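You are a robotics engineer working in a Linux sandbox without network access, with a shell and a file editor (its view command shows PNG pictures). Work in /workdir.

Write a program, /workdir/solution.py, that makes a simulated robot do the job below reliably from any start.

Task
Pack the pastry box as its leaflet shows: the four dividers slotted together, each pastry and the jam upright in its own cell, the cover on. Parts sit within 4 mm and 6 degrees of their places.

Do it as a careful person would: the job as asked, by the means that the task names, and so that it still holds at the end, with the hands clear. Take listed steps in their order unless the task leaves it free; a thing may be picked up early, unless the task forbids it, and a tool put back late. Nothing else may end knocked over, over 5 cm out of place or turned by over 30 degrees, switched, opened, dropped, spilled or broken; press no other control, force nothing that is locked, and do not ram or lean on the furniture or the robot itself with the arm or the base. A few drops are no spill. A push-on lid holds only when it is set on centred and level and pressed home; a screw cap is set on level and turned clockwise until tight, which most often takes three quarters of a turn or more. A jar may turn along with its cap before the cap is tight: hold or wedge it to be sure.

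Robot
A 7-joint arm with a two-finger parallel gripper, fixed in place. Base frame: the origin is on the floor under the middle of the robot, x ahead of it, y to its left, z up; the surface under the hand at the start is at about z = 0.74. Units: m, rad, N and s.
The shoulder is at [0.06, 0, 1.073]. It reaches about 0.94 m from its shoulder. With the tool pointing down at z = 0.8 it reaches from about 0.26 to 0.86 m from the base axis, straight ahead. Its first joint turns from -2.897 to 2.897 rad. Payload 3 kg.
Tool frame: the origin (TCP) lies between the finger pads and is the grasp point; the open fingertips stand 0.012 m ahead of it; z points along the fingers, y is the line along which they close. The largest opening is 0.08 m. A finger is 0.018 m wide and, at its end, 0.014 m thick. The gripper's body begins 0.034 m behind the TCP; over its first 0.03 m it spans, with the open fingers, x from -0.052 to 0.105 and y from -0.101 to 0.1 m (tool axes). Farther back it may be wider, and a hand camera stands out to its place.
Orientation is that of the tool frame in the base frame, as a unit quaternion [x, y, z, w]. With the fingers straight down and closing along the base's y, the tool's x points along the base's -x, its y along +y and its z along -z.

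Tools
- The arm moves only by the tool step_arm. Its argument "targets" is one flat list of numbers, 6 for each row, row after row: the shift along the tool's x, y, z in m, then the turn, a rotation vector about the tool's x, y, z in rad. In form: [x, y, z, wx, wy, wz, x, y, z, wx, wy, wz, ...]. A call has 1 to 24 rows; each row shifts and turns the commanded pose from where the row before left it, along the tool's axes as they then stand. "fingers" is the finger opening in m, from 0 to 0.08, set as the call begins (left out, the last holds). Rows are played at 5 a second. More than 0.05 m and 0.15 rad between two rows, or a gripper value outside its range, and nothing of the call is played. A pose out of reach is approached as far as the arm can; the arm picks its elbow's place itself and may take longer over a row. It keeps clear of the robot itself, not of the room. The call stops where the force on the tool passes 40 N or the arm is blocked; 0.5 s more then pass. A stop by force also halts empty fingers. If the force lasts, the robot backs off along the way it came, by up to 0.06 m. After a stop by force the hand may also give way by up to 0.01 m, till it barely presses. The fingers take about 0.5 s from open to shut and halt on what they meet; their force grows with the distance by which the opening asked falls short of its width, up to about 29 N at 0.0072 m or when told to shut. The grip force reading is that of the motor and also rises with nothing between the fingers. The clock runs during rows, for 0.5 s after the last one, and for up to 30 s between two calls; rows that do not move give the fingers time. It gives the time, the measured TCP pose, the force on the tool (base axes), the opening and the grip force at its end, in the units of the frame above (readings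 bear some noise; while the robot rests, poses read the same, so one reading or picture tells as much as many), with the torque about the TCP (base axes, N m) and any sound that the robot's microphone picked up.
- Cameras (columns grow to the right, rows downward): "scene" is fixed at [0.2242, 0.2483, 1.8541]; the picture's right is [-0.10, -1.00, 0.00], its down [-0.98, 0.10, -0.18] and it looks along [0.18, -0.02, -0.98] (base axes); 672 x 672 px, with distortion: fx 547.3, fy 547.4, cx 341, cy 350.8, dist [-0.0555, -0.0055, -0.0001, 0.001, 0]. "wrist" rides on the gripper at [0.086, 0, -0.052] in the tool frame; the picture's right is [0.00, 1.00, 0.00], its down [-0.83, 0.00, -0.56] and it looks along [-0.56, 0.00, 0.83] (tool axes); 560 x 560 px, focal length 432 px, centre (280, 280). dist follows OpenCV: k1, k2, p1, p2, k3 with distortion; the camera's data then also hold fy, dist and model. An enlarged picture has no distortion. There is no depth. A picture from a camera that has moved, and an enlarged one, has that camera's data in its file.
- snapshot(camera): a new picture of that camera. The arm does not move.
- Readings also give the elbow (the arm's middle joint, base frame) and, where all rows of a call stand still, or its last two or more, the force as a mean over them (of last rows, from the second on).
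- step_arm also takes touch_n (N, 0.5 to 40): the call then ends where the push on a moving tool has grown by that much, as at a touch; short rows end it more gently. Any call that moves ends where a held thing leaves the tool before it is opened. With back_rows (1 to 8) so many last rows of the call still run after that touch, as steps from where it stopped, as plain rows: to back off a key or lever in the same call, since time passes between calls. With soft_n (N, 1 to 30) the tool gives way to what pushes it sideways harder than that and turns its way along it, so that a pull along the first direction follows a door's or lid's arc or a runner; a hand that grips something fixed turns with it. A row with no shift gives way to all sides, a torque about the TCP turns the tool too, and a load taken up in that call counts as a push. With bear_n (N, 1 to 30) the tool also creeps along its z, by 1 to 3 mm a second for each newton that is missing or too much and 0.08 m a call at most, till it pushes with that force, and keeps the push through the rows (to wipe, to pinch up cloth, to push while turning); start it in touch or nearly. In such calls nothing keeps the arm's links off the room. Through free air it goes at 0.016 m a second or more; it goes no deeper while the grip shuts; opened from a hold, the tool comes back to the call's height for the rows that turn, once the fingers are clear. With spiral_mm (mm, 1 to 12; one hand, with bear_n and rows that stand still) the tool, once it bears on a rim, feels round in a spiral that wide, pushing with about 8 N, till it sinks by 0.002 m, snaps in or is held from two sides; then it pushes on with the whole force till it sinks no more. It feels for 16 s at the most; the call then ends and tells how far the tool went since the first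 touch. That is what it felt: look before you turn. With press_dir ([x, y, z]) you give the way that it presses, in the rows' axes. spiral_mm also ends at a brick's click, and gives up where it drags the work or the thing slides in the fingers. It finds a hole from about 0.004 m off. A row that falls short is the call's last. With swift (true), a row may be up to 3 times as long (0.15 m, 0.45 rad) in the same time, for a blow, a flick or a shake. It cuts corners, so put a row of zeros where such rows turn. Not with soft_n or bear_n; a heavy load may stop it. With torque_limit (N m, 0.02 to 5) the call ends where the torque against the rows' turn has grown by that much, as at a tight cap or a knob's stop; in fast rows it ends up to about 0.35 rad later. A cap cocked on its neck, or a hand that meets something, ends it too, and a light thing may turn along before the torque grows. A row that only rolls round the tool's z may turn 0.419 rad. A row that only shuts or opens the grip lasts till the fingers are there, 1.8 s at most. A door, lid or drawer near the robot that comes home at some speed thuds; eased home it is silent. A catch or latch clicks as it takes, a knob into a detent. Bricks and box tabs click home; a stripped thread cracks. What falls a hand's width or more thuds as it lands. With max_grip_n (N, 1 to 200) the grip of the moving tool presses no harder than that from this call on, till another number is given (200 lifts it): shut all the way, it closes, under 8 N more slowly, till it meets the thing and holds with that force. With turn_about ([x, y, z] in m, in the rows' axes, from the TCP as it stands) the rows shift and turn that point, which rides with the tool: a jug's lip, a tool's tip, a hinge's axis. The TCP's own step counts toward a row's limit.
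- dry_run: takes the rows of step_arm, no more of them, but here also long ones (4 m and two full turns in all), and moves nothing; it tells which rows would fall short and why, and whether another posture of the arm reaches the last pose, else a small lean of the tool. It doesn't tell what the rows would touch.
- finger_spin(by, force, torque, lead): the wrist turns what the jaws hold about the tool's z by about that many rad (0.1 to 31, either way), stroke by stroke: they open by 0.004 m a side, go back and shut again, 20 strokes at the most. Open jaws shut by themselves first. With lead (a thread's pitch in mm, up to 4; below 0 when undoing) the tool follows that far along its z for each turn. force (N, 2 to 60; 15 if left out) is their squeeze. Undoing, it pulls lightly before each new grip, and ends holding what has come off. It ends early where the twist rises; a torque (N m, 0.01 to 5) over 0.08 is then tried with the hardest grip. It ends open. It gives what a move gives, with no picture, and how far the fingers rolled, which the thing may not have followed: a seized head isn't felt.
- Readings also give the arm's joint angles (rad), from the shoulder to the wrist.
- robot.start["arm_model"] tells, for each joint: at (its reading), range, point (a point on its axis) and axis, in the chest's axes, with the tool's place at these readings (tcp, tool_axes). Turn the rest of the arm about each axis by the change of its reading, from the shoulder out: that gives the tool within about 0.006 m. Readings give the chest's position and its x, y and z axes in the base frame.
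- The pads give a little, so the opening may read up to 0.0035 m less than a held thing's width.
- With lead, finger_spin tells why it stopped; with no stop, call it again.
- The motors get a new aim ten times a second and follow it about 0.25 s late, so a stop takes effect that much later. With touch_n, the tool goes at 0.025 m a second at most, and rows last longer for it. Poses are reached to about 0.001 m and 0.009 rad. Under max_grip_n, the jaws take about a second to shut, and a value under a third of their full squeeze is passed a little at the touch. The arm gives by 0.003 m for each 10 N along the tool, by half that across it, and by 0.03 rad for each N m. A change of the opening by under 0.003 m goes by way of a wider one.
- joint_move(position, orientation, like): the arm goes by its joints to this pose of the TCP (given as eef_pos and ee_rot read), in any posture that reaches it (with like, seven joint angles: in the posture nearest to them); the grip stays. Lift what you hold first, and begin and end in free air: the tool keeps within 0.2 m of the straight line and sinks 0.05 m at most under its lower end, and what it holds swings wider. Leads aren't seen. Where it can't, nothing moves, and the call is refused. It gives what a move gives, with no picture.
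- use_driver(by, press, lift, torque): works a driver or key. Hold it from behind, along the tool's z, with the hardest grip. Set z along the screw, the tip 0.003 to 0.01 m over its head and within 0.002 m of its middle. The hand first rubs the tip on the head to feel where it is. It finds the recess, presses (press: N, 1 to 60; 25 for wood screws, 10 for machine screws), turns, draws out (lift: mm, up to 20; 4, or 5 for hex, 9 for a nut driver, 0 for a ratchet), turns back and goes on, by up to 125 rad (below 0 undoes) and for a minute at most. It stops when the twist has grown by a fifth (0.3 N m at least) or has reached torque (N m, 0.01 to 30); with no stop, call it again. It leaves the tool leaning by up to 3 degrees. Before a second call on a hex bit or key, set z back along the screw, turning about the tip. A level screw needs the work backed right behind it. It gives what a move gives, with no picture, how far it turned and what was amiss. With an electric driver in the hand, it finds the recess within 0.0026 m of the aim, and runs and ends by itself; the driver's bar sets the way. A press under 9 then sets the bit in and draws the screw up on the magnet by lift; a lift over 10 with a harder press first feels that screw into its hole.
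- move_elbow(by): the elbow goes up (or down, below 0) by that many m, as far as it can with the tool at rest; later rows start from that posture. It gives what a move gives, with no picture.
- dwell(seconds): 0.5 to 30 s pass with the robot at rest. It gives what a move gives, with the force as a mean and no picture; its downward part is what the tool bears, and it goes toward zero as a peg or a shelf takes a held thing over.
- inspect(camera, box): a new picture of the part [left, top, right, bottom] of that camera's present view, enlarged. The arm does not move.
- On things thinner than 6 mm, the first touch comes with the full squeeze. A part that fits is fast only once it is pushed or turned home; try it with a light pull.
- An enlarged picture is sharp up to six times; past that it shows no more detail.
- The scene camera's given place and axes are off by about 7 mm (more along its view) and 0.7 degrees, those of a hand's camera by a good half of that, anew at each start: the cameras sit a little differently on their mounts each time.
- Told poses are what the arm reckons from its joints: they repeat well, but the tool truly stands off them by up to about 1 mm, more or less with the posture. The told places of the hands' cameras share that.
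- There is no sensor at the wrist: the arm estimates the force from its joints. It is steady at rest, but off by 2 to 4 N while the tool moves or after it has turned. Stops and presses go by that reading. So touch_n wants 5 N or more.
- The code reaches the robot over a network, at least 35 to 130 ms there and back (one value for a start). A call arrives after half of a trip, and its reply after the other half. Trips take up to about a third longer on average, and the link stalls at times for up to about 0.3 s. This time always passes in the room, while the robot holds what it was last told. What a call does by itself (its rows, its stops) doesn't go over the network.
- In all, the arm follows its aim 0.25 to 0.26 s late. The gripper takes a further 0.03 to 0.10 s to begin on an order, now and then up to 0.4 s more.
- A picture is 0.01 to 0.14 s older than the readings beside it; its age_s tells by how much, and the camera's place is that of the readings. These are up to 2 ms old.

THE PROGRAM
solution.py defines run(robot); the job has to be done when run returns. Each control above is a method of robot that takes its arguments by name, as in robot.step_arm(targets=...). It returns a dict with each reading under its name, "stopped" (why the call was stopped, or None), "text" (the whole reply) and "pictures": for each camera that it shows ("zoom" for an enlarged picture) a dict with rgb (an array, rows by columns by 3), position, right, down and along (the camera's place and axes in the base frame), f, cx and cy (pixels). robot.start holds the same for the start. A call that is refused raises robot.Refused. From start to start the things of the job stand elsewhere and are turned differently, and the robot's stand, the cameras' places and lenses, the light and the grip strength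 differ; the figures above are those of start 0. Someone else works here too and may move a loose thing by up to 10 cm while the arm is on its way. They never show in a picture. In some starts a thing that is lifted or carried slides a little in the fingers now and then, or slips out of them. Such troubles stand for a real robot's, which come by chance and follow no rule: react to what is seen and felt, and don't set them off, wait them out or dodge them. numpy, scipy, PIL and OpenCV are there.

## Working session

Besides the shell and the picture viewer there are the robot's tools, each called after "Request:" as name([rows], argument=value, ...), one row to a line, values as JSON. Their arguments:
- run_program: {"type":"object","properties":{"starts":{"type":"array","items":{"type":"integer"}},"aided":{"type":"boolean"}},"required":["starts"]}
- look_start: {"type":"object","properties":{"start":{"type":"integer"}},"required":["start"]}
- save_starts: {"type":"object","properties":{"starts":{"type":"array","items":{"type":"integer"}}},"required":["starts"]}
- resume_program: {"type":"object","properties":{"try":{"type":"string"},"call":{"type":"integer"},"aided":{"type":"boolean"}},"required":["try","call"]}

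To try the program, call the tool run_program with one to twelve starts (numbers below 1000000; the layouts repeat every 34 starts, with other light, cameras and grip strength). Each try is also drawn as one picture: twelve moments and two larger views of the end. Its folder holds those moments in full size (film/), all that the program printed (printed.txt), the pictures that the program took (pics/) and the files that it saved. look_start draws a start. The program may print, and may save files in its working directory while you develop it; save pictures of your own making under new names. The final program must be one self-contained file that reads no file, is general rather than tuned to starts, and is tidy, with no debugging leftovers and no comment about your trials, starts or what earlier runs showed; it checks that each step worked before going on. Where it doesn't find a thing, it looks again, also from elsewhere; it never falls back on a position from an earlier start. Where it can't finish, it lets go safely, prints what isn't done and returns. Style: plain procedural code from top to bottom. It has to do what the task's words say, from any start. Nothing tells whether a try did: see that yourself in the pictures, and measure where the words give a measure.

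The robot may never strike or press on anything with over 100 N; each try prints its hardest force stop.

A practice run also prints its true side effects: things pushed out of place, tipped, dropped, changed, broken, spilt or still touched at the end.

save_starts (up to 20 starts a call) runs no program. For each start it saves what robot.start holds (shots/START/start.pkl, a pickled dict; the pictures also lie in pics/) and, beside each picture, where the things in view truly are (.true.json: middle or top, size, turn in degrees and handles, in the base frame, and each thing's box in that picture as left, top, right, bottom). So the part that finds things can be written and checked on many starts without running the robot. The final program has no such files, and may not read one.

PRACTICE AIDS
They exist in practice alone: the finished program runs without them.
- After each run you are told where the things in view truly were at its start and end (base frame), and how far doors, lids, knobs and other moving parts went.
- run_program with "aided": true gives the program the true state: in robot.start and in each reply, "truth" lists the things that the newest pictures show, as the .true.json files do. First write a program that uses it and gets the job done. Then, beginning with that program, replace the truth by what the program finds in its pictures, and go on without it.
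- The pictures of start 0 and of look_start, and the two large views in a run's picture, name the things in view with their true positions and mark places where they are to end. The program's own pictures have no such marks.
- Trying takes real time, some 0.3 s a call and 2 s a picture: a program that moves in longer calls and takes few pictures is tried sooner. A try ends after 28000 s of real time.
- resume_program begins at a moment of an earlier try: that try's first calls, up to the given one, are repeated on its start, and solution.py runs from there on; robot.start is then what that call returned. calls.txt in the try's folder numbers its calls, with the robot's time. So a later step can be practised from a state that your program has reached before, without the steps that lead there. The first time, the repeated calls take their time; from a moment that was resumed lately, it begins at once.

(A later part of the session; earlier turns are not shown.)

```bash
cd /workdir && cat src/p2_models.py src/p5_room.py
```

```text
# ---------------------------------------------------------------- models of the things

# How brightness, redness and yellowness change across an edge, from the thing outward:
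# three weights for the signed changes, three for changes either way.
GREEN, BRIGHT, DARK, BAKED, PLAIN = range(5)
CONTRASTS = np.array([[0.2, 1.0, 0.0, 0.0, 0.0, 0.0],
                      [-1.0, 0.0, 0.0, 0.0, 0.0, 0.0],
                      [1.0, 0.0, 0.0, 0.0, 0.0, 0.0],
                      [0.0, -1.0, -0.15, 0.3, 0.0, 0.0],
                      [0.0, 0.0, 0.0, 0.8, 0.8, 0.1]], np.float32)
IS_GREEN, IS_BROWN, IS_PALE = range(3)

TABLE = 0.74
FLOOR = 3 * MM
INSIDE = np.array([93, 78]) * MM
CELL = np.array([63, 53, 0]) * MM
LARGE = ("leaflet", "box", "cover", "pan", "rack")
DIVIDERS = ("long divider", "short divider")
PASTRIES = ("croissant", "swirl", "chocolate roll", "brioche", "jam")
ROWS = (("croissant", "swirl", "chocolate roll"),
        ("brioche", "jam", "brioche"),
        ("chocolate roll", "swirl", "croissant"))
COUNTS = {"leaflet": 1, "box": 1, "cover": 1, "pan": 1, "rack": 1, "long divider": 2, "short divider": 2,
          "croissant": 2, "swirl": 2, "chocolate roll": 2, "brioche": 2, "jam": 1}

# How far a divider's slots are from its middle, and whether they open upward or downward in the box.
SLOTS = {"long divider": (31.5, 1), "short divider": (26.5, -1)}

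# Spots of the print that are lighter than the spots half a turn from them.
PRINTS = {"box": [(x, 0, 3) for x in (-64.5, -54, -38, -10.5, 59.5, 70)] + [(17, 51, 3), (17, -53, 3)],
          "cover": [(x, -59, 49.3) for x in range(-30, 31, 2)] + [(x, -34, 49.3) for x in range(-64, 65, 4)]}

# A pastry's top and foot: the height, and the ranges of how deep its dark lines are, how red and how yellow it is.
FACES = {"croissant": [(27, (0.08, 0.45), (0.28, 0.75), (0.3, 3)), (0, (0.05, 0.3), (0.28, 0.75), (0.3, 3))],
         "chocolate roll": [(29, (0.2, 3), (0.28, 0.75), (0.3, 3)), (0, (0.001, 0.1), (0.28, 0.75), (0.3, 3))],
         "swirl": [(29, (0.22, 3), (0.14, 0.5), (0.3, 3)), (0, (0.001, 0.08), (0.25, 0.6), (0.3, 3))],
         "brioche": [(28, (0.04, 0.35), (0.42, 0.85), (0.3, 3)), (0, (0.001, 0.2), (0.42, 0.85), (0.3, 3))],
         "jam": [(42, (0.001, 0.05), (-0.12, 0.45), (0.3, 3)), (0, (0.001, 0.14), (0.55, 3), (-1, 0.6))]}


def edge(a, b, out, contrast, step=7):
    """Rows of (point, tangent, outward direction, contrast) along a straight edge."""
    a, b = np.array(a, float), np.array(b, float)
    count = max(1, round(np.linalg.norm(b - a) / step))
    return [np.r_[(a + (b - a) * (i + 0.5) / count) * MM, unit(b - a), out, contrast]
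            for i in range(count)]


def outline(x, y, z, contrast, corner=0, side=1, step=7):
    """The four edges of a level rectangle with these half sizes."""
    rows = []
    for s in (-1, 1):
        rows += edge((s * x, corner - y, z), (s * x, y - corner, z), side * s * X, contrast, step)
        rows += edge((corner - x, s * y, z), (x - corner, s * y, z), side * s * Y, contrast, step)
    return rows


def curve(points, contrast, side=1):
    """Edge rows along a chain of points; outward is to its right, seen from above."""
    points = np.array(points, float)
    return [edge(a, b, side * unit(np.cross(b - a, Z)), contrast, 1e3)[0]
            for a, b in zip(points, points[1:])]


def ring(radius, z, count=32):
    return [radius * level(a) + z * Z for a in np.linspace(0, 2 * np.pi, count + 1)]


def slice_across(x, middle, width, height, slant=0):
    """A cross section of a rolled pastry: round above, flattened below."""
    angles = np.linspace(0, 2 * np.pi, 24, endpoint=False)
    rise = np.where(np.sin(angles) > 0, 0.62, 0.48) * np.sin(angles)
    across = width * np.cos(angles)
    return np.c_[x + slant * across, middle + across, height * np.maximum(0.38 + rise, 0)]


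def patch(xs, ys, z, colour, weight):
    """Rows of (point, colour, weight) over an area that has this colour, or lacks it."""
    return [(x * MM, y * MM, z * MM, colour, weight / (len(xs) * len(ys))) for x in xs for y in ys]


def baked(x, y, z):
    """A brown top of these half sizes, with nothing brown close around it."""
    inside = [(k * x * np.cos(a) * MM, k * y * np.sin(a) * MM, z * MM, IS_BROWN, 0.6 / 16)
              for k in (0.3, 0.7) for a in np.arange(8) * np.pi / 4]
    return inside + [((x + 14) * np.cos(a) * MM, (y + 14) * np.sin(a) * MM, z * MM, IS_BROWN, -0.4 / 12)
                     for a in np.arange(12) * np.pi / 6]


def model(blocks, edges=(), patches=(), lumps=(), rests=(np.eye(4),), period=np.pi, slack=0.4):
    """Blocks (middle, half size) fill a thing's room; lumps are convex pieces of its outline."""
    blocks = np.array(blocks, float) * MM
    return SimpleNamespace(blocks=blocks, edges=np.array(edges).reshape(-1, 10),
                           patches=np.array(patches).reshape(-1, 5),
                           lumps=[(np.vstack(points) * MM, contrast) for points, contrast in lumps],
                           rests=rests, period=period, slack=slack * MM,
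                           size=np.max(np.abs(blocks[:, :2]) + blocks[:, 3:5]))


def box_model():
    edges = outline(96, 81, 24.5, BRIGHT, 3) + outline(93, 78, 24.5, BRIGHT, 3, -1)
    edges += outline(102, 87, 1.8, GREEN, 3)
    blocks = [(0, 0, 1, 102, 87, 1)]
    for s in (-1, 1):
        blocks += [(s * 94.5, 0, 12.35, 1.5, 81, 12.35), (0, s * 79.5, 12.35, 96, 1.5, 12.35)]
        for e in (-1, 1):
            edges += edge((s * 31.5 + e * 0.8, -76, 3), (s * 31.5 + e * 0.8, 76, 3), e * X, DARK)
            edges += edge((-90, s * 26.5 + e * 0.8, 3), (90, s * 26.5 + e * 0.8, 3), e * Y, DARK)
    patches = patch((-63, 0, 63), (-67, -39, -13, 13, 39, 67), 3, IS_PALE, 0.3)
    return model(blocks, edges, patches)


def cover_model():
    edges = outline(100, 85, 49.3, GREEN, 3) + outline(100, 85, 0, GREEN, 3, step=14)
    edges += outline(90, 75, 49.3, BRIGHT, 10) + outline(88, 73, 49.3, BRIGHT, 10, -1)
    for x, y in itertools.product((-100, 100), (-85, 85)):
        edges += edge((x, y, 3), (x, y, 46), (x / 100, y / 85, 0), GREEN)
    patches = patch((-75, -50, 50, 75), (-62, -15, 15, 62), 49.3, IS_GREEN, 0.6)
    return model([(0, 0, 24.6, 100, 85, 24.6), (0, 0, 63.6, 40, 2.5, 14.4)], edges, patches)


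def pan_model():
    edges = outline(121.7, 134.7, 23.3, PLAIN, 25) + outline(117.5, 130.5, 24, BRIGHT, 25, -1)
    edges += outline(107.5, 120.5, 1.5, PLAIN, 20, step=14)
    blocks = []
    for s in (-1, 1):
        for x, z, wide, high in ((119.7, 22, 2.2, 1.5), (116.2, 16, 2.2, 5), (111.8, 6.5, 2.5, 5)):
            blocks += [(s * x, 0, z, wide, x + 1, high), (0, s * (x + 13), z, x - 12, wide, high)]
        blocks += [(s * 111.5, e * 124.5, 17, 5.5, 5.5, 7) for e in (-1, 1)]
    return model(blocks, edges, slack=0.8)


def rack_model():
    edges, blocks = [], [(0, 0, 1, 68, 62, 1)]
    for s in (-1, 1):
        edges += edge((-55, s * 62, 1.5), (55, s * 62, 1.5), s * Y, BAKED)
        for low, high in ((-62, -47), (-43, -17), (-13, 13), (17, 43), (47, 62)):
            blocks.append((s * 62, (low + high) / 2, 4, 6, (high - low) / 2, 4))
            edges += edge((s * 68, low, 8), (s * 68, high, 8), s * X, PLAIN, 5)
            edges += edge((s * 56, low, 8), (s * 56, high, 8), -s * X, PLAIN, 5)
            edges += edge((s * 56, low, 8), (s * 68, low, 8), -Y, PLAIN)
            edges += edge((s * 56, high, 8), (s * 68, high, 8), Y, PLAIN)
    patches = patch((-62, -20, 20, 62), (-56, -30, 0, 30, 56), 4, IS_BROWN, 0.7)
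    patches += patch((-40, 0, 40), (-70, 70), 4, IS_BROWN, -0.2)
    patches += patch((-77, 77), (-30, 0, 30), 4, IS_BROWN, -0.2)
    return model(blocks, edges, patches, slack=0.6)


def leaflet_model():
    """The board's own frame: the middle of its foot, with y running up its face."""
    edges = edge((-205, 0, 0), (205, 0, 0), -Y, BRIGHT)
    for s in (-1, 1):
        edges += edge((s * 210, 5, 0), (s * 210, 290, 0), s * X, BRIGHT)
    patches = patch((-190, -160, -20, 20, 170, 190), (15, 30), 0, IS_PALE, 0.3)
    patches += patch((-115, -100, -85, 80, 100, 120), (35, 50), 0, IS_GREEN, 0.6)
    patches += patch((-180, -20, 20, 180), (35, 50), 0, IS_GREEN, -0.6)
    return model([(0, 155, -12, 210, 155, 12)], edges, patches,
                 rests=[pose(axes=turn(np.radians(60) * X))], period=2 * np.pi, slack=0.8)


def divider_model(half, slot, slotted):
    """Its frame is at its middle, upright as in the box."""
    edges = []
    for s, e in itertools.product((-1, 1), (-1, 1)):
        spans = [(3 - half, half - 3)]
        if e == slotted:
            spans = [(3 - half, -slot - 4), (4 - slot, slot - 4), (slot + 4, half - 3)]
        for low, high in spans:
            edges += edge((low, s * 1.5, e * 10), (high, s * 1.5, e * 10), s * Y + e * Z, PLAIN)
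        edges += edge((e * half, s * 1.5, -6), (e * half, s * 1.5, 9), e * X + s * Y, PLAIN, 3)
        edges += (5 - 2 * s) * edge((e * half, -1.5, s * 10), (e * half, 1.5, s * 10), e * X + s * Z, PLAIN)
        for side in (-1, 1):
            x = e * slot + side * 1.7
            edges += edge((x, s * 1.5, slotted), (x, s * 1.5, slotted * 7), s * Y - side * X, PLAIN, 3)
        if slotted > 0:
            x = e * slot + s * 3.5
            edges += 2 * edge((x, -1.5, 10), (x, 1.5, 10), Z - s * X, PLAIN)
    patches = patch(np.linspace(12 - half, half - 12, 14), [0], 9, IS_BROWN, 0.5)
    patches += patch((3 - half, 7 - half, half - 7, half - 3), [0], 9, IS_BROWN, 0.4)
    patches += patch((-half - 9, -half - 4, half + 4, half + 9), [0], 9, IS_BROWN, -0.35)
    rests = [pose(10 * MM * Z), pose(1.5 * MM * Z, turn(np.pi / 2 * X))]
    return model([(0, 0, 0, half, 1.5, 10)], edges, patches, rests=rests)


def croissant_model():
    bands = ((6.1, 0.07, 0, 18.7, 31.2, 1), (11.3, 0.08, 0.5, 15.1, 26.5, 1.08), (16.5, 0.14, 1.6, 11.7, 20, 1.11),
             (20, 0.16, 3, 8.2, 16.3, 1.18), (23.5, 0.05, 4.8, 5.3, 10.8, 1.25), (27, 0, 7.3, 1.6, 5.3, 2.4))
    lumps, edges, near, lean = [], [], 0, 0
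    for far, slant, middle, width, height, taper in bands:
        outer = slice_across(far, middle, width, height, slant)
        inner = slice_across(near, middle - 0.3 * (taper - 1) * width, taper * width, taper * height, lean)
        for s in (-1, 1):
            lumps.append(([inner * (s, 1, 1), outer * (s, 1, 1)], BAKED))
            edges += curve(outer[1:12] * (s, 1, 1), PLAIN) if far < 21 else []
        near, lean = far, slant
    blocks = [(0, 0, 12, 7, 17, 12), (0, 0, 15, 7, 10, 15), (0, 1, 9, 16, 11, 9), (0, 5, 4, 25, 5, 4)]
    return model(blocks, edges, baked(23, 17, 18), lumps, period=2 * np.pi, slack=0.75)


def roll_model():
    sections = ((0, 1), (10, 0.99), (17, 0.94), (21, 0.85), (23.7, 0.62))
    lumps = [([slice_across(s * x, 0, 18.8 * k, 31 * k) + 13 * (1 - k) * Z
               for x, k in sections for s in (-1, 1)], BAKED)]
    edges = []
    for x, side in itertools.product((-11.7, 0, 11.7), (-1, 1)):
        stripe = slice_across(x + side * 1.0, 0, 19.1, 31.3)[3:10]
        edges += 2 * curve(stripe + 0.1 * stripe[:, 1:2] * X, DARK, -side)
    blocks = [(0, 0, 11, 22, 16.5, 11), (0, 0, 14.5, 20, 9, 14.5)]
    return model(blocks, edges, baked(24, 19, 18), lumps, slack=0.9)


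def round_blocks(radius, low, high):
    return [(0, 0, (low + high) / 2, radius * a, radius * b, (high - low) / 2)
            for a, b in ((0.9, 0.44), (0.71, 0.71), (0.44, 0.9))]


def swirl_model():
    lumps = [([ring(r, z) for r, z in ((19, 0), (20.7, 5), (21, 15), (20.3, 26.5), (18, 29))], BAKED)]
    return model(round_blocks(21, 0, 28), curve(ring(20.8, 26, 36), BRIGHT), baked(21, 21, 18), lumps,
                 period=0, slack=0.9)


def brioche_model():
    body = ((16.5, 0), (20.2, 13), (19.6, 17), (17, 21.5), (12.5, 25), (7, 27))
    knob = [ring(9.1 * np.cos(a), 30.8 + 8.2 * np.sin(a), 20) for a in np.linspace(-0.8, 1.4, 7)]
    lumps = [([ring(r, z) for r, z in body], BAKED), (knob, BAKED)]
    edges = curve(ring(19.8, 14.5, 24), BAKED)
    return model(round_blocks(20, 0, 17) + round_blocks(16, 17, 22) + round_blocks(9, 22, 37), edges, baked(20, 20, 18), lumps,
                 period=0, slack=0.9)


def jam_model():
    lumps = [([ring(19, 0), ring(20, 2), ring(20, 30)], PLAIN),
             ([ring(19.5, 33), ring(19.5, 41), ring(18.6, 42)], PLAIN)]
    edges = curve(ring(19, 41.9, 24), PLAIN) + curve(ring(19.6, 33, 24), PLAIN)
    return model(round_blocks(20, 0, 41.5), edges, lumps=lumps, period=0, slack=0.7)


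MODELS = {"box": box_model(), "cover": cover_model(), "pan": pan_model(), "rack": rack_model(),
          "leaflet": leaflet_model(),
          "long divider": divider_model(92, *SLOTS["long divider"]),
          "short divider": divider_model(77, *SLOTS["short divider"]),
          "croissant": croissant_model(), "chocolate roll": roll_model(), "swirl": swirl_model(),
          "brioche": brioche_model(), "jam": jam_model()}


@functools.cache
def crust(kind):
    """Points all over the surface of a pastry."""
    faces = np.vstack([points[ConvexHull(points).simplices] for points, _ in MODELS[kind].lumps])
    shares = np.array([share for share in itertools.product(range(13), repeat=3) if sum(share) == 12]) / 12
    points = (shares @ faces).reshape(-1, 3)
    return points[np.unique(np.rint(points / (2.2 * MM)), axis=0, return_index=True)[1]]


def new_thing(kind, where):
    """The tag, which comes first, makes two things equal only if they are the same."""
    return SimpleNamespace(tag=object(), kind=kind, pose=where, match=0.0, seen=0.0, studied=False,
                           origin=None, spoilt=[])


def is_upright(thing):
    return thing.pose[2, 2] > 0.97


def is_flat(thing):
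    return thing.kind in DIVIDERS and abs(thing.pose[2, 1]) > 0.9


def finger_blocks(gap):
    blocks = []
    for s in (-1, 1):
        blocks += [(0, s * (gap / 2 + 7 * MM), 1.5 * MM, 9 * MM, 7 * MM, 10.5 * MM),
                   (0, s * (gap / 2 + 12 * MM), -13 * MM, 10 * MM, 8 * MM, 5 * MM),
                   (0, s * (gap / 2 + 17 * MM), -29 * MM, 10.5 * MM, 9.5 * MM, 11 * MM)]
    return np.array(blocks)


# ---------------------------------------------------------------- room for the hand, and reach

SHOULDER = np.array([0.06, 0, 1.073])
HAND = np.array([(0, 0, -67, 33, 106, 35), (-26, 0, -68, 31, 34, 38),
                 (66, 0, -68, 43, 36, 38), (0, 0, -180, 62, 62, 80)]) * MM
SPINS = (-1.97, 3.54)


def downward(heading):
    """The tool's axes with the fingers down and the camera looking toward this heading."""
    return np.c_[-level(heading), level(heading + np.pi / 2), -Z]


def separation(a, blocks_a, b, blocks_b):
    """A lower bound on the distance between two sets of blocks; below zero they overlap."""
    own, other = a[:3, :3].T, b[:3, :3].T
    axes = unit(np.vstack([own, other, np.cross(own[:, None], other).reshape(9, 3) + 1e-9])).T
    between = (apply(a, blocks_a[:, :3]) @ axes)[:, None] - apply(b, blocks_b[:, :3]) @ axes
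    extent = (blocks_a[:, 3:] @ np.abs(own @ axes))[:, None] + blocks_b[:, 3:] @ np.abs(other @ axes)
    return (np.abs(between) - extent).max(2).min()


def room_of(job, frame, blocks, without=()):
    """How far these blocks stay from the known things."""
    room = 0.1
    for thing in job.things:
        shape = MODELS[thing.kind]
        if spread(frame, thing.pose) < 1.5 * shape.size + 0.25 and thing not in without:
            room = min(room, separation(frame, blocks, thing.pose, shape.blocks))
    return room


def wrist_of(tool):
    """Where the forearm ends, from the shoulder, and the direction to there from the tool's axis."""
    ahead = tool[:3, 2]
    joint = tool[:3, 3] - 0.207 * ahead - SHOULDER
    inward = -unit(joint * (1, 1, 0))
    inward = unit(inward - (inward @ ahead) * ahead)
    return joint + 0.088 * inward, inward


def room_for_hand(job, tool, gap, without=()):
    wrist = np.r_[apply(inverse(tool), SHOULDER + wrist_of(tool)[0]), 0.045, 0.045, 0.045]
    blocks = np.vstack([HAND, finger_blocks(gap), wrist])
    return min(corners(tool, blocks)[:, 2].min() - job.table, room_of(job, tool, blocks, without))


def posture(tool):
    """A tool pose as bearing, radius and height about the shoulder, spin of the wrist, and lean."""
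    arm = tool[:3, 3] - SHOULDER
    lean = swing(-Z, tool[:3, 2])
    heading = bearing(-(lean.T @ tool[:3, 0]))
    spin = wrap(heading - bearing(arm) - np.mean(SPINS)) + np.mean(SPINS)
    return np.r_[bearing(arm), np.hypot(*arm[:2]), tool[2, 3], spin, turn(-bearing(arm) * Z) @ turn_of(lean)]


def tool_at(stance):
    side, radius, height, spin = stance[:4]
    return pose(SHOULDER * (1, 1, 0) + radius * level(side) + height * Z,
                turn(turn(side * Z) @ stance[4:]) @ downward(side + spin))


def strain(tool):
    """Zero well within the arm's reach, one at its limit, more beyond it."""
    ahead, (wrist, inward) = tool[:3, 2], wrist_of(tool)
    span = np.linalg.norm(wrist)
    elbow = np.arccos(np.clip((0.393 ** 2 + span ** 2 - 0.327 ** 2) / (2 * 0.393 * span), -1, 1))
    forearm = turn(elbow * unit(np.cross(Z, wrist))) @ unit(wrist)
    bend = np.arctan2(-forearm @ inward, forearm @ ahead)
    spin = np.arctan2(np.cross(tool[:3, 0], inward) @ ahead, tool[:3, 0] @ inward)
    spin = abs(wrap(spin - np.mean(SPINS))) - np.ptp(SPINS) / 2
    return max(0, 1 + (span - 0.712) / 0.03, 1 + (0.27 - span) / 0.03, 1 + spin / 0.2, 1 - bend / 0.3)
```

```bash
cd /workdir && cat src/p3_vision.py; python dev/build.py; awk 'length>125' solution.py | wc -l; awk 'length>120' solution.py | wc -l; python -m pyflakes solution.py 2>&1 | head
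```

```text
# ---------------------------------------------------------------- fitting models to pictures

MOUNT = pose((0.0864, 0, -0.0519), turn(-0.597 * Y) @ turn(np.pi / 2 * Z))
SLIDING = np.eye(6)[[0, 1, 5]]
FREE = np.eye(6)
GLARE = 5.25


def new_view(picture, tcp, gap):
    """A hand-camera picture with the tool pose at which it was taken."""
    told = Rotation.from_matrix(np.array([picture[k] for k in ("right", "down", "along")]).T).as_matrix()
    light = cv2.GaussianBlur(picture["rgb"].astype(np.float32), (0, 0), 0.6) + 8
    red, green, blue = np.log(light).transpose(2, 0, 1)
    maps = np.dstack([(red + green) / 2, red - green, green - blue])
    return SimpleNamespace(tool=pose(tcp, told @ MOUNT[:3, :3].T), gap=gap, f=picture["f"],
                           centre=np.array([picture["cx"], picture["cy"]]) - 0.5,
                           maps=maps, usual=np.median(maps[:400:4, ::4], axis=(0, 1)))


def eye(job, view):
    return view.tool @ job.mount


def project(job, view, points):
    local = apply(inverse(eye(job, view)), points)
    return view.f * local[..., :2] / np.maximum(local[..., 2:], 1e-4) + view.centre


def sample(view, pixels):
    pixels = np.clip(pixels, -1, 2000).astype(np.float32)
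    return cv2.remap(view.maps, pixels[..., 0], pixels[..., 1], cv2.INTER_LINEAR,
                     borderMode=cv2.BORDER_REPLICATE)


def behind(frame, blocks, points, camera):
    """Which points have one of these blocks between them and the camera."""
    start = apply(inverse(frame), points)[:, None] - blocks[:, :3]
    ray = (apply(inverse(frame), camera) - blocks[:, :3]) - start
    ray[np.abs(ray) < 1e-9] = 1e-9
    a, b = (-blocks[:, 3:] - start) / ray, (blocks[:, 3:] - start) / ray
    return (np.maximum(np.minimum(a, b).max(2), 0) < np.minimum(np.maximum(a, b).min(2), 1)).any(1)


def grown(blocks, by):
    return blocks + np.r_[0, 0, 0, by, by, by]


def in_sight(job, view, points, thing=None):
    """Which points are in the picture and not hidden by the fingers or by other known things."""
    camera = eye(job, view)[:3, 3]
    pixels = project(job, view, points)
    clear = ((pixels > 4) & (pixels < np.array(view.maps.shape[1::-1]) - 5)).all(1)
    if clear.any():
        clear &= ~behind(view.tool, grown(finger_blocks(view.gap), job.doubt), points, camera)
        for other in job.things:
            if other is not thing and (np.linalg.norm(points[:, :2] - other.pose[:2, 3], axis=1).min()
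                                       < 1.5 * MODELS[other.kind].size + 0.08):
                clear &= ~behind(other.pose, grown(MODELS[other.kind].blocks, -0.2 * MM), points, camera)
    return clear


def near_picture(job, view, thing):
    local = apply(inverse(eye(job, view)), thing.pose[:3, 3])
    return np.abs(local[:2]).max() < local[2] * view.centre[0] / view.f + 1.8 * MODELS[thing.kind].size


def contours(job, thing, view):
    """The outlines of the thing's lumps in a view, as pixel polygons with their points in space."""
    found = []
    for points, contrast in MODELS[thing.kind].lumps:
        points = apply(thing.pose, points)
        pixels = project(job, view, points).astype(np.float32)
        order = cv2.convexHull(pixels, returnPoints=False)[:, 0]
        found.append((pixels[order], points[order], contrast))
    return found


def visible_edges(job, thing, view):
    """Edge rows of the thing, in the base frame, that the thing itself does not hide."""
    shape, camera = MODELS[thing.kind], eye(job, view)[:3, 3]
    rows = shape.edges.copy()
    rows[:, :3] = apply(thing.pose, rows[:, :3])
    rows[:, 3:9] = (rows[:, 3:9].reshape(-1, 3) @ thing.pose[:3, :3].T).reshape(-1, 6)
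    rows = [rows[~behind(thing.pose, grown(shape.blocks, -0.3 * MM), rows[:, :3], camera)]]
    lumps = contours(job, thing, view)
    for polygon, points, contrast in lumps:
        loop = np.vstack([points, points[:1]])
        run = np.r_[0, np.cumsum(np.linalg.norm(np.cross(np.diff(loop, axis=0), unit(points - camera)), axis=1))]
        at = np.arange(0, run[-1], 2 * MM)
        spots, ahead, back = (np.c_[tuple(np.interp((at + d) % run[-1], run, loop[:, k]) for k in range(3))]
                              for d in (0, 0.5 * MM, -0.5 * MM))
        tangent = unit(ahead - back)
        out = unit(np.cross(tangent, spots - camera))
        out *= np.sign(np.sum(out * (spots - points.mean(0)), axis=1, keepdims=True))
        beside = project(job, view, spots + 0.7 * MM * out)
        free = [not any(other is not polygon and cv2.pointPolygonTest(other, tuple(p), False) > 0
                        for other, _, _ in lumps) for p in beside]
        rows.append(np.c_[spots, tangent, out, np.full(len(at), contrast)][free])
    return np.vstack(rows)


def probe(job, thing, views, reach):
    """Looks across every visible edge of the thing for how strong an edge lies at each offset."""
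    offsets = np.linspace(-reach, reach, 41)
    parts, share = [], 0
    for view in views:
        if not near_picture(job, view, thing):
            continue
        rows = visible_edges(job, thing, view)
        rays = rows[:, :3] - eye(job, view)[:3, 3]
        across = np.cross(rows[:, 3:6], unit(rays))
        keep = in_sight(job, view, rows[:, :3], thing) & (np.linalg.norm(across, axis=1) > 0.25)
        if not keep.any():
            continue
        share = max(share, keep.mean())
        rows, across = rows[keep], unit(across[keep])
        across *= np.where(np.sum(across * rows[:, 6:9], axis=1, keepdims=True) < 0, -1, 1)
        grain = np.linalg.norm(rays[keep], axis=1) / view.f
        here = project(job, view, rows[:, :3])
        normal = (project(job, view, rows[:, :3] + MM * across) - here) / MM
        along = (project(job, view, rows[:, :3] + MM * rows[:, 3:6]) - here) * 0.7
        half = np.maximum(grain, max(reach / 16, MODELS[thing.kind].slack / 2))[:, None]
        change = 0
        for side, slide in itertools.product((-1, 1), (-1, 0, 1)):
            pixels = (here + slide * along)[:, None] + (offsets + side * half)[..., None] * normal[:, None]
            change = change + side * sample(view, pixels) / 3
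        weights = CONTRASTS[rows[:, 9].astype(int)][:, None]
        strength = np.sum(np.dstack([change, np.abs(change)]) * weights, axis=2)
        parts.append((rows[:, :3], across, np.maximum(strength, 0), grain))
    if not parts:
        return None
    points, across, strength, grain = (np.concatenate(p) for p in zip(*parts))
    return SimpleNamespace(points=points, across=across, strength=strength, offsets=offsets, share=share,
                           noise=np.hypot(0.7 * grain, MODELS[thing.kind].slack))


def peaks(found):
    """Offset and strength of the best edge near each probed point."""
    offsets, strength = found.offsets, found.strength
    best = np.argmax((strength * (1 - 0.6 * (offsets / offsets[-1]) ** 2))[:, 1:-1], axis=1) + 1
    near = np.abs(np.arange(len(offsets)) - best[:, None]) <= 4
    top = strength[np.arange(len(best)), best]
    mass = near * np.maximum(strength - 0.7 * top[:, None], 0) + 1e-9
    return mass @ offsets / mass.sum(1), top


def solve(slopes, offset, strength, noise, stiffness):
    """Robust least squares for the steps that bring the probed points onto their edges."""
    step = np.zeros(slopes.shape[1])
    for scale in (20, 6, 3, 1.5, 1, 1):
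        miss = (offset - slopes @ step) / noise
        weight = strength ** 2 / (strength ** 2 + 0.01) / (1 + (miss / scale) ** 2) ** 2 / noise ** 2
        step = np.linalg.solve(slopes.T @ (slopes * weight[:, None]) + np.diag(stiffness),
                               slopes.T @ (weight * offset))
    return step


def vote(slopes, found):
    """The step, out of a grid of them, that puts the most points on an edge."""
    count, reach = slopes.shape[1], found.offsets[-1]
    ticks = {1: 33, 2: 25, 3: 13, 4: 7}.get(count, 5)
    steps = np.array(list(itertools.product(np.linspace(-1, 1, ticks), repeat=count))) * 0.75 * reach
    worth = ndimage.maximum_filter1d(found.strength / (found.strength + 0.15), 2 * (12 // ticks) + 1, axis=1)
    worth = ndimage.gaussian_filter1d(worth, 1.0, axis=1)
    pick = np.arange(0, len(worth), 1 + len(worth) // 700)
    index = np.clip(np.rint(steps @ slopes[pick].T * (20 / reach) + 20).astype(int), 0, 40)
    return steps[np.argmax(worth[pick, index].mean(1) - 0.01 * np.sum((steps / reach) ** 2, axis=1))]


def slopes_of(found, origin):
    return np.c_[found.across, np.cross(found.points - origin, found.across)]


def moved(frame, twist, origin):
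    axes = turn(twist[3:])
    return pose(origin + twist[:3] + axes @ (frame[:3, 3] - origin), axes @ frame[:3, :3])


def fit(job, thing, views, reach=4 * MM, ways=SLIDING, origin=None):
    """Moves the thing, in the given ways, onto the pictures' edges; notes how well it matches."""
    shape = MODELS[thing.kind]
    if not shape.period and thing.pose[2, 2] ** 2 > 0.99 and ways is SLIDING:
        ways = ways[:2]
    ways = ways * np.repeat([1, 1 / shape.size], 3)
    thing.match = thing.seen = 0.0
    fine = 2
    while fine >= 0:
        least = max(1.5 * MM, 2.5 * shape.slack)
        found = probe(job, thing, views, max(reach, least))
        if found is None or len(found.points) < 10:
            return thing
        centre = thing.pose[:3, 3] if origin is None else origin
        slopes = slopes_of(found, centre) @ ways.T
        if reach > least:
            thing.pose = moved(thing.pose, vote(slopes, found) @ ways, centre)
            reach *= 0.45
        else:
            if fine and len(ways):
                step = solve(slopes, *peaks(found), found.noise, np.full(len(ways), MM ** -2))
                thing.pose = moved(thing.pose, step @ ways, centre)
            fine -= 1
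    offset, strength = peaks(found)
    hits = np.minimum(strength / 0.12, 1) * np.exp(-0.5 * (offset / found.noise) ** 2)
    telling = (found.across @ thing.pose[:3, :3][:, np.abs(thing.pose[2, :3]) < 0.75]) ** 2
    thing.match = np.sqrt(hits.mean() * np.min(hits @ telling / (telling.sum(0) + 1)))
    thing.seen = found.share
    return thing


def likeness(job, thing, views):
    """From 0 to 1, how well the top and the foot of a pastry have the lines and the colour of its kind."""
    def facing(view):
        return unit(eye(job, view)[:3, 3] - spots[12, 12]) @ thing.pose[:3, 2] * (1 if height else -1)

    misses, steps = [], np.arange(-12, 13)
    for height, lines, redness, yellowness in FACES[thing.kind]:
        spots = apply(thing.pose, np.dstack([*np.meshgrid(steps, steps), np.full((25, 25), height)]) * MM)
        shown = [(view, sample(view, project(job, view, spots)).transpose(2, 0, 1)) for view in views
                 if facing(view) > 0.35 and in_sight(job, view, spots[::8, ::8].reshape(-1, 3), thing).mean() > 0.9]
        if shown:
            view, (light, red, yellow) = max(shown, key=lambda it: facing(it[0]) - 3 * max(0, np.median(it[1][0]) - GLARE))
            depth = max(np.percentile(ndimage.grey_closing(light, (5, 5)) - light, 90), 0.002)
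            red, yellow = np.median(red) - job.neutral[1], np.median(yellow) - job.neutral[2]
            miss = [np.log(depth / np.clip(depth, *lines)), (red - np.clip(red, *redness)) / 0.2,
                    (yellow - np.clip(yellow, *yellowness)) / 0.4]
            misses.append(np.linalg.norm(miss) * min(1, (facing(view) / 0.85) ** 2))
    return np.exp(-sum(misses)) if misses else 0.85


def read_heading(job, thing, views):
    """Turns the box or the cover half round if its print shows that it faces the other way."""
    spots, lighter = np.array(PRINTS[thing.kind]) * MM, 0
    for view in views:
        pair = apply(thing.pose, np.array([spots, spots * (-1, -1, 1)]))
        light = sample(view, project(job, view, pair))[..., 0]
        lighter += np.sum((light[0] - light[1])[in_sight(job, view, pair[0], thing)
                                                & in_sight(job, view, pair[1], thing)])
    if lighter < 0:
        thing.pose = turned_round(thing.pose)


def read_slots(job, thing, views):
    """Turns a flat divider half round if its slots show along its other edge."""
    slot, side = SLOTS[thing.kind]
    spots = np.array([[(s * slot + aside, 0, side * z) for s in (-1, 1) for z in (3, 5, 7)]
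                      for aside in (0, -6, 6)]) * MM
    clearer, turned = 0, thing.pose @ pose(axes=turn(np.pi * Y))
    for view in views:
        pair = np.array([apply(frame, spots) for frame in (thing.pose, turned)])
        if in_sight(job, view, pair.reshape(-1, 3), thing).mean() > 0.7:
            own, other = (sample(view, project(job, view, points)) for points in pair)
            clearer += np.abs(own[0] - own[1:].mean(0)).sum() - np.abs(other[0] - other[1:].mean(0)).sum()
    if clearer < 0:
        thing.pose = turned


def calibrate(job, box, views):
    """Finds how the camera sits on its mount, and the counter's height, from views of the box."""
    twins = [fit(job, new_thing("box", box.pose), [view], 14 * MM) for view in views]
    pairs = [(view, twin.pose) for view, twin in zip(views, twins) if twin.match > 0.2 and twin.seen > 0.35]
    if len(pairs) < 5:
        return 0
    for stage in range(7):
        slopes, parts = [], []
        for view, start in pairs:
            found = probe(job, new_thing("box", start), [view], (3 if stage < 3 else 1.5) * MM)
            lag = np.sum((apply(box.pose @ inverse(start), found.points) - found.points) * found.across, axis=1)
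            camera = eye(job, view)
            own = slopes_of(found, camera[:3, 3]).reshape(-1, 3) @ camera[:3, :3]
            slopes.append(np.c_[slopes_of(found, box.pose[:3, 3])[:, [0, 1, 2, 5]], -own.reshape(-1, 6)])
            offset, strength = peaks(found)
            parts.append((offset - lag, strength, found.noise))
        step = solve(np.vstack(slopes), *(np.concatenate(p) for p in zip(*parts)), np.full(10, 1e4))
        box.pose = moved(box.pose, np.r_[step[:3], 0, 0, step[3]], box.pose[:3, 3])
        job.mount = job.mount @ pose(step[4:7], turn(step[7:]))
        agree = [fit(job, new_thing("box", box.pose), [view], 0, FREE[:0]).match for view, _ in pairs]
        pairs = [(view, box.pose) for (view, _), match in zip(pairs, agree)
                 if stage != 3 or match > 0.7 * np.median(agree)]
    job.table = box.pose[2, 3]
    return sum(match > 0.55 for match in agree)
2214 lines
6
14
python3.13: No module named pyflakes
```

```bash
cd /workdir && grep -n '.\{121,\}' src/*.py; cat > dev/unused.py <<'E'
import ast,collections,re
s=open('/workdir/solution.py').read(); t=ast.parse(s)
loads=collections.Counter(n.id for n in ast.walk(t) if isinstance(n,ast.Name) and isinstance(n.ctx,ast.Load))
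for n in t.body:
    if isinstance(n,ast.FunctionDef):
        if not loads[n.name]: print('unused func',n.name)
        L={x.id for x in ast.walk(n) if isinstance(x,ast.Name) and isinstance(x.ctx,ast.Load)}
        S={x.id for x in ast.walk(n) if isinstance(x,ast.Name) and isinstance(x.ctx,ast.Store)}|{a.arg for x in ast.walk(n) if isinstance(x,ast.arguments) for a in x.args}
        if S-L-{'_'}: print(n.name,'unused locals',S-L-{'_'})
        G={m.name for m in t.body if isinstance(m,ast.FunctionDef)}
        if S&G: print(n.name,'shadows',S&G)
    elif isinstance(n,ast.Assign):
        for x in ast.walk(n.targets[0]):
            if isinstance(x,ast.Name) and not loads[x.id]: print('unused global',x.id)
att=collections.Counter(n.attr for n in ast.walk(t) if isinstance(n,ast.Attribute) and isinstance(n.ctx,ast.Load))
for n in ast.walk(t):
    if isinstance(n,ast.Call) and getattr(n.func,'id','')=='SimpleNamespace':
        for k in n.keywords:
            if not att[k.arg]: print('unused field',k.arg,n.lineno)
E
python dev/unused.py; cat dev/ed.py
```

```text
src/p2_models.py:228:    return model(round_blocks(20, 0, 17) + round_blocks(16, 17, 22) + round_blocks(9, 22, 37), edges, baked(20, 20, 18), lumps,
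src/p3_vision.py:221:            view, (light, red, yellow) = max(shown, key=lambda it: facing(it[0]) - 3 * max(0, np.median(it[1][0]) - GLARE))
src/p6_plans.py:123:    return any(far < 5 * MM and angle < 0.3 for far, angle in (apart(thing.pose @ grip.pose, tool) for tool in thing.spoilt))
src/p6_plans.py:250:    return [SimpleNamespace(cost=cost, drop=drop, rest=rest) for cost, drop, rest in sorted(found, key=lambda it: it[0])]
src/p6_plans.py:290:        plan.spot = leaning_spot(job, thing, plan.grip) if is_flat(thing) else parking(job, thing, plan.grip, release, spots, goal)
src/p7_motion.py:117:            move(job, route(job, tool_at(np.r_[side, np.clip(radius, 0.45, 0.6), max(height, job.table + 0.2), spin, 0, 0, 0])))
src/p7_motion.py:164:                 for pitch, distance in ((-0.15, 0.18), (0, 0.2), (0.15, 0.22), (0.35, 0.24)) for turned in (0, 0.4, -0.4)]
src/p8_scene.py:59:    return [thing for thing in job.things if thing.kind != "box" and thing is not job.held and over_box(job, thing.pose)]
src/p8_scene.py:138:        guesses = [guess for place in near[:2] for kind in kinds if views for guess in lying_at(job, views, place, kind)]
src/p9_job.py:32:        rising = min(room_of(job, shifted(load.pose, shift + rise * MM * Z), blocks, [load]) for rise in (4, 11, 18, 25))
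src/p9_job.py:99:    """Brings the open fingers round the thing as planned; gives the way they came, or None if they did not get there."""
src/p9_job.py:213:        return refit(job, thing, views, reach) and (thing.kind not in PASTRIES or thing.match * likeness(job, thing, views) > 0.65)
src/p9_job.py:361:    strays = sorted((thing for thing in loose if thing in contents(job)), key=lambda thing: spread(thing.pose, goal_of(job, place)))
src/p9_job.py:423:                          side=bearing(aim - SHOULDER), surveys=0, mount=MOUNT, doubt=4 * MM, table=TABLE, neutral=np.zeros(3))
visible_edges shadows {'run'}
answer shadows {'known'}
separation shadows {'between'}
unused field tag 351
def sub(path,*pairs):
    p='/workdir/'+path; s=open(p).read()
    for a,b in zip(pairs[::2],pairs[1::2]):
        assert s.count(a)==1,(path,s.count(a),a[:80])
        s=s.replace(a,b)
    open(p,'w').write(s)
def between(path,a,b,new):
    p='/workdir/'+path; s=open(p).read(); i=s.index(a); j=s.index(b,i+1) if b else len(s)
    open(p,'w').write(s[:i]+new+s[j:])
```

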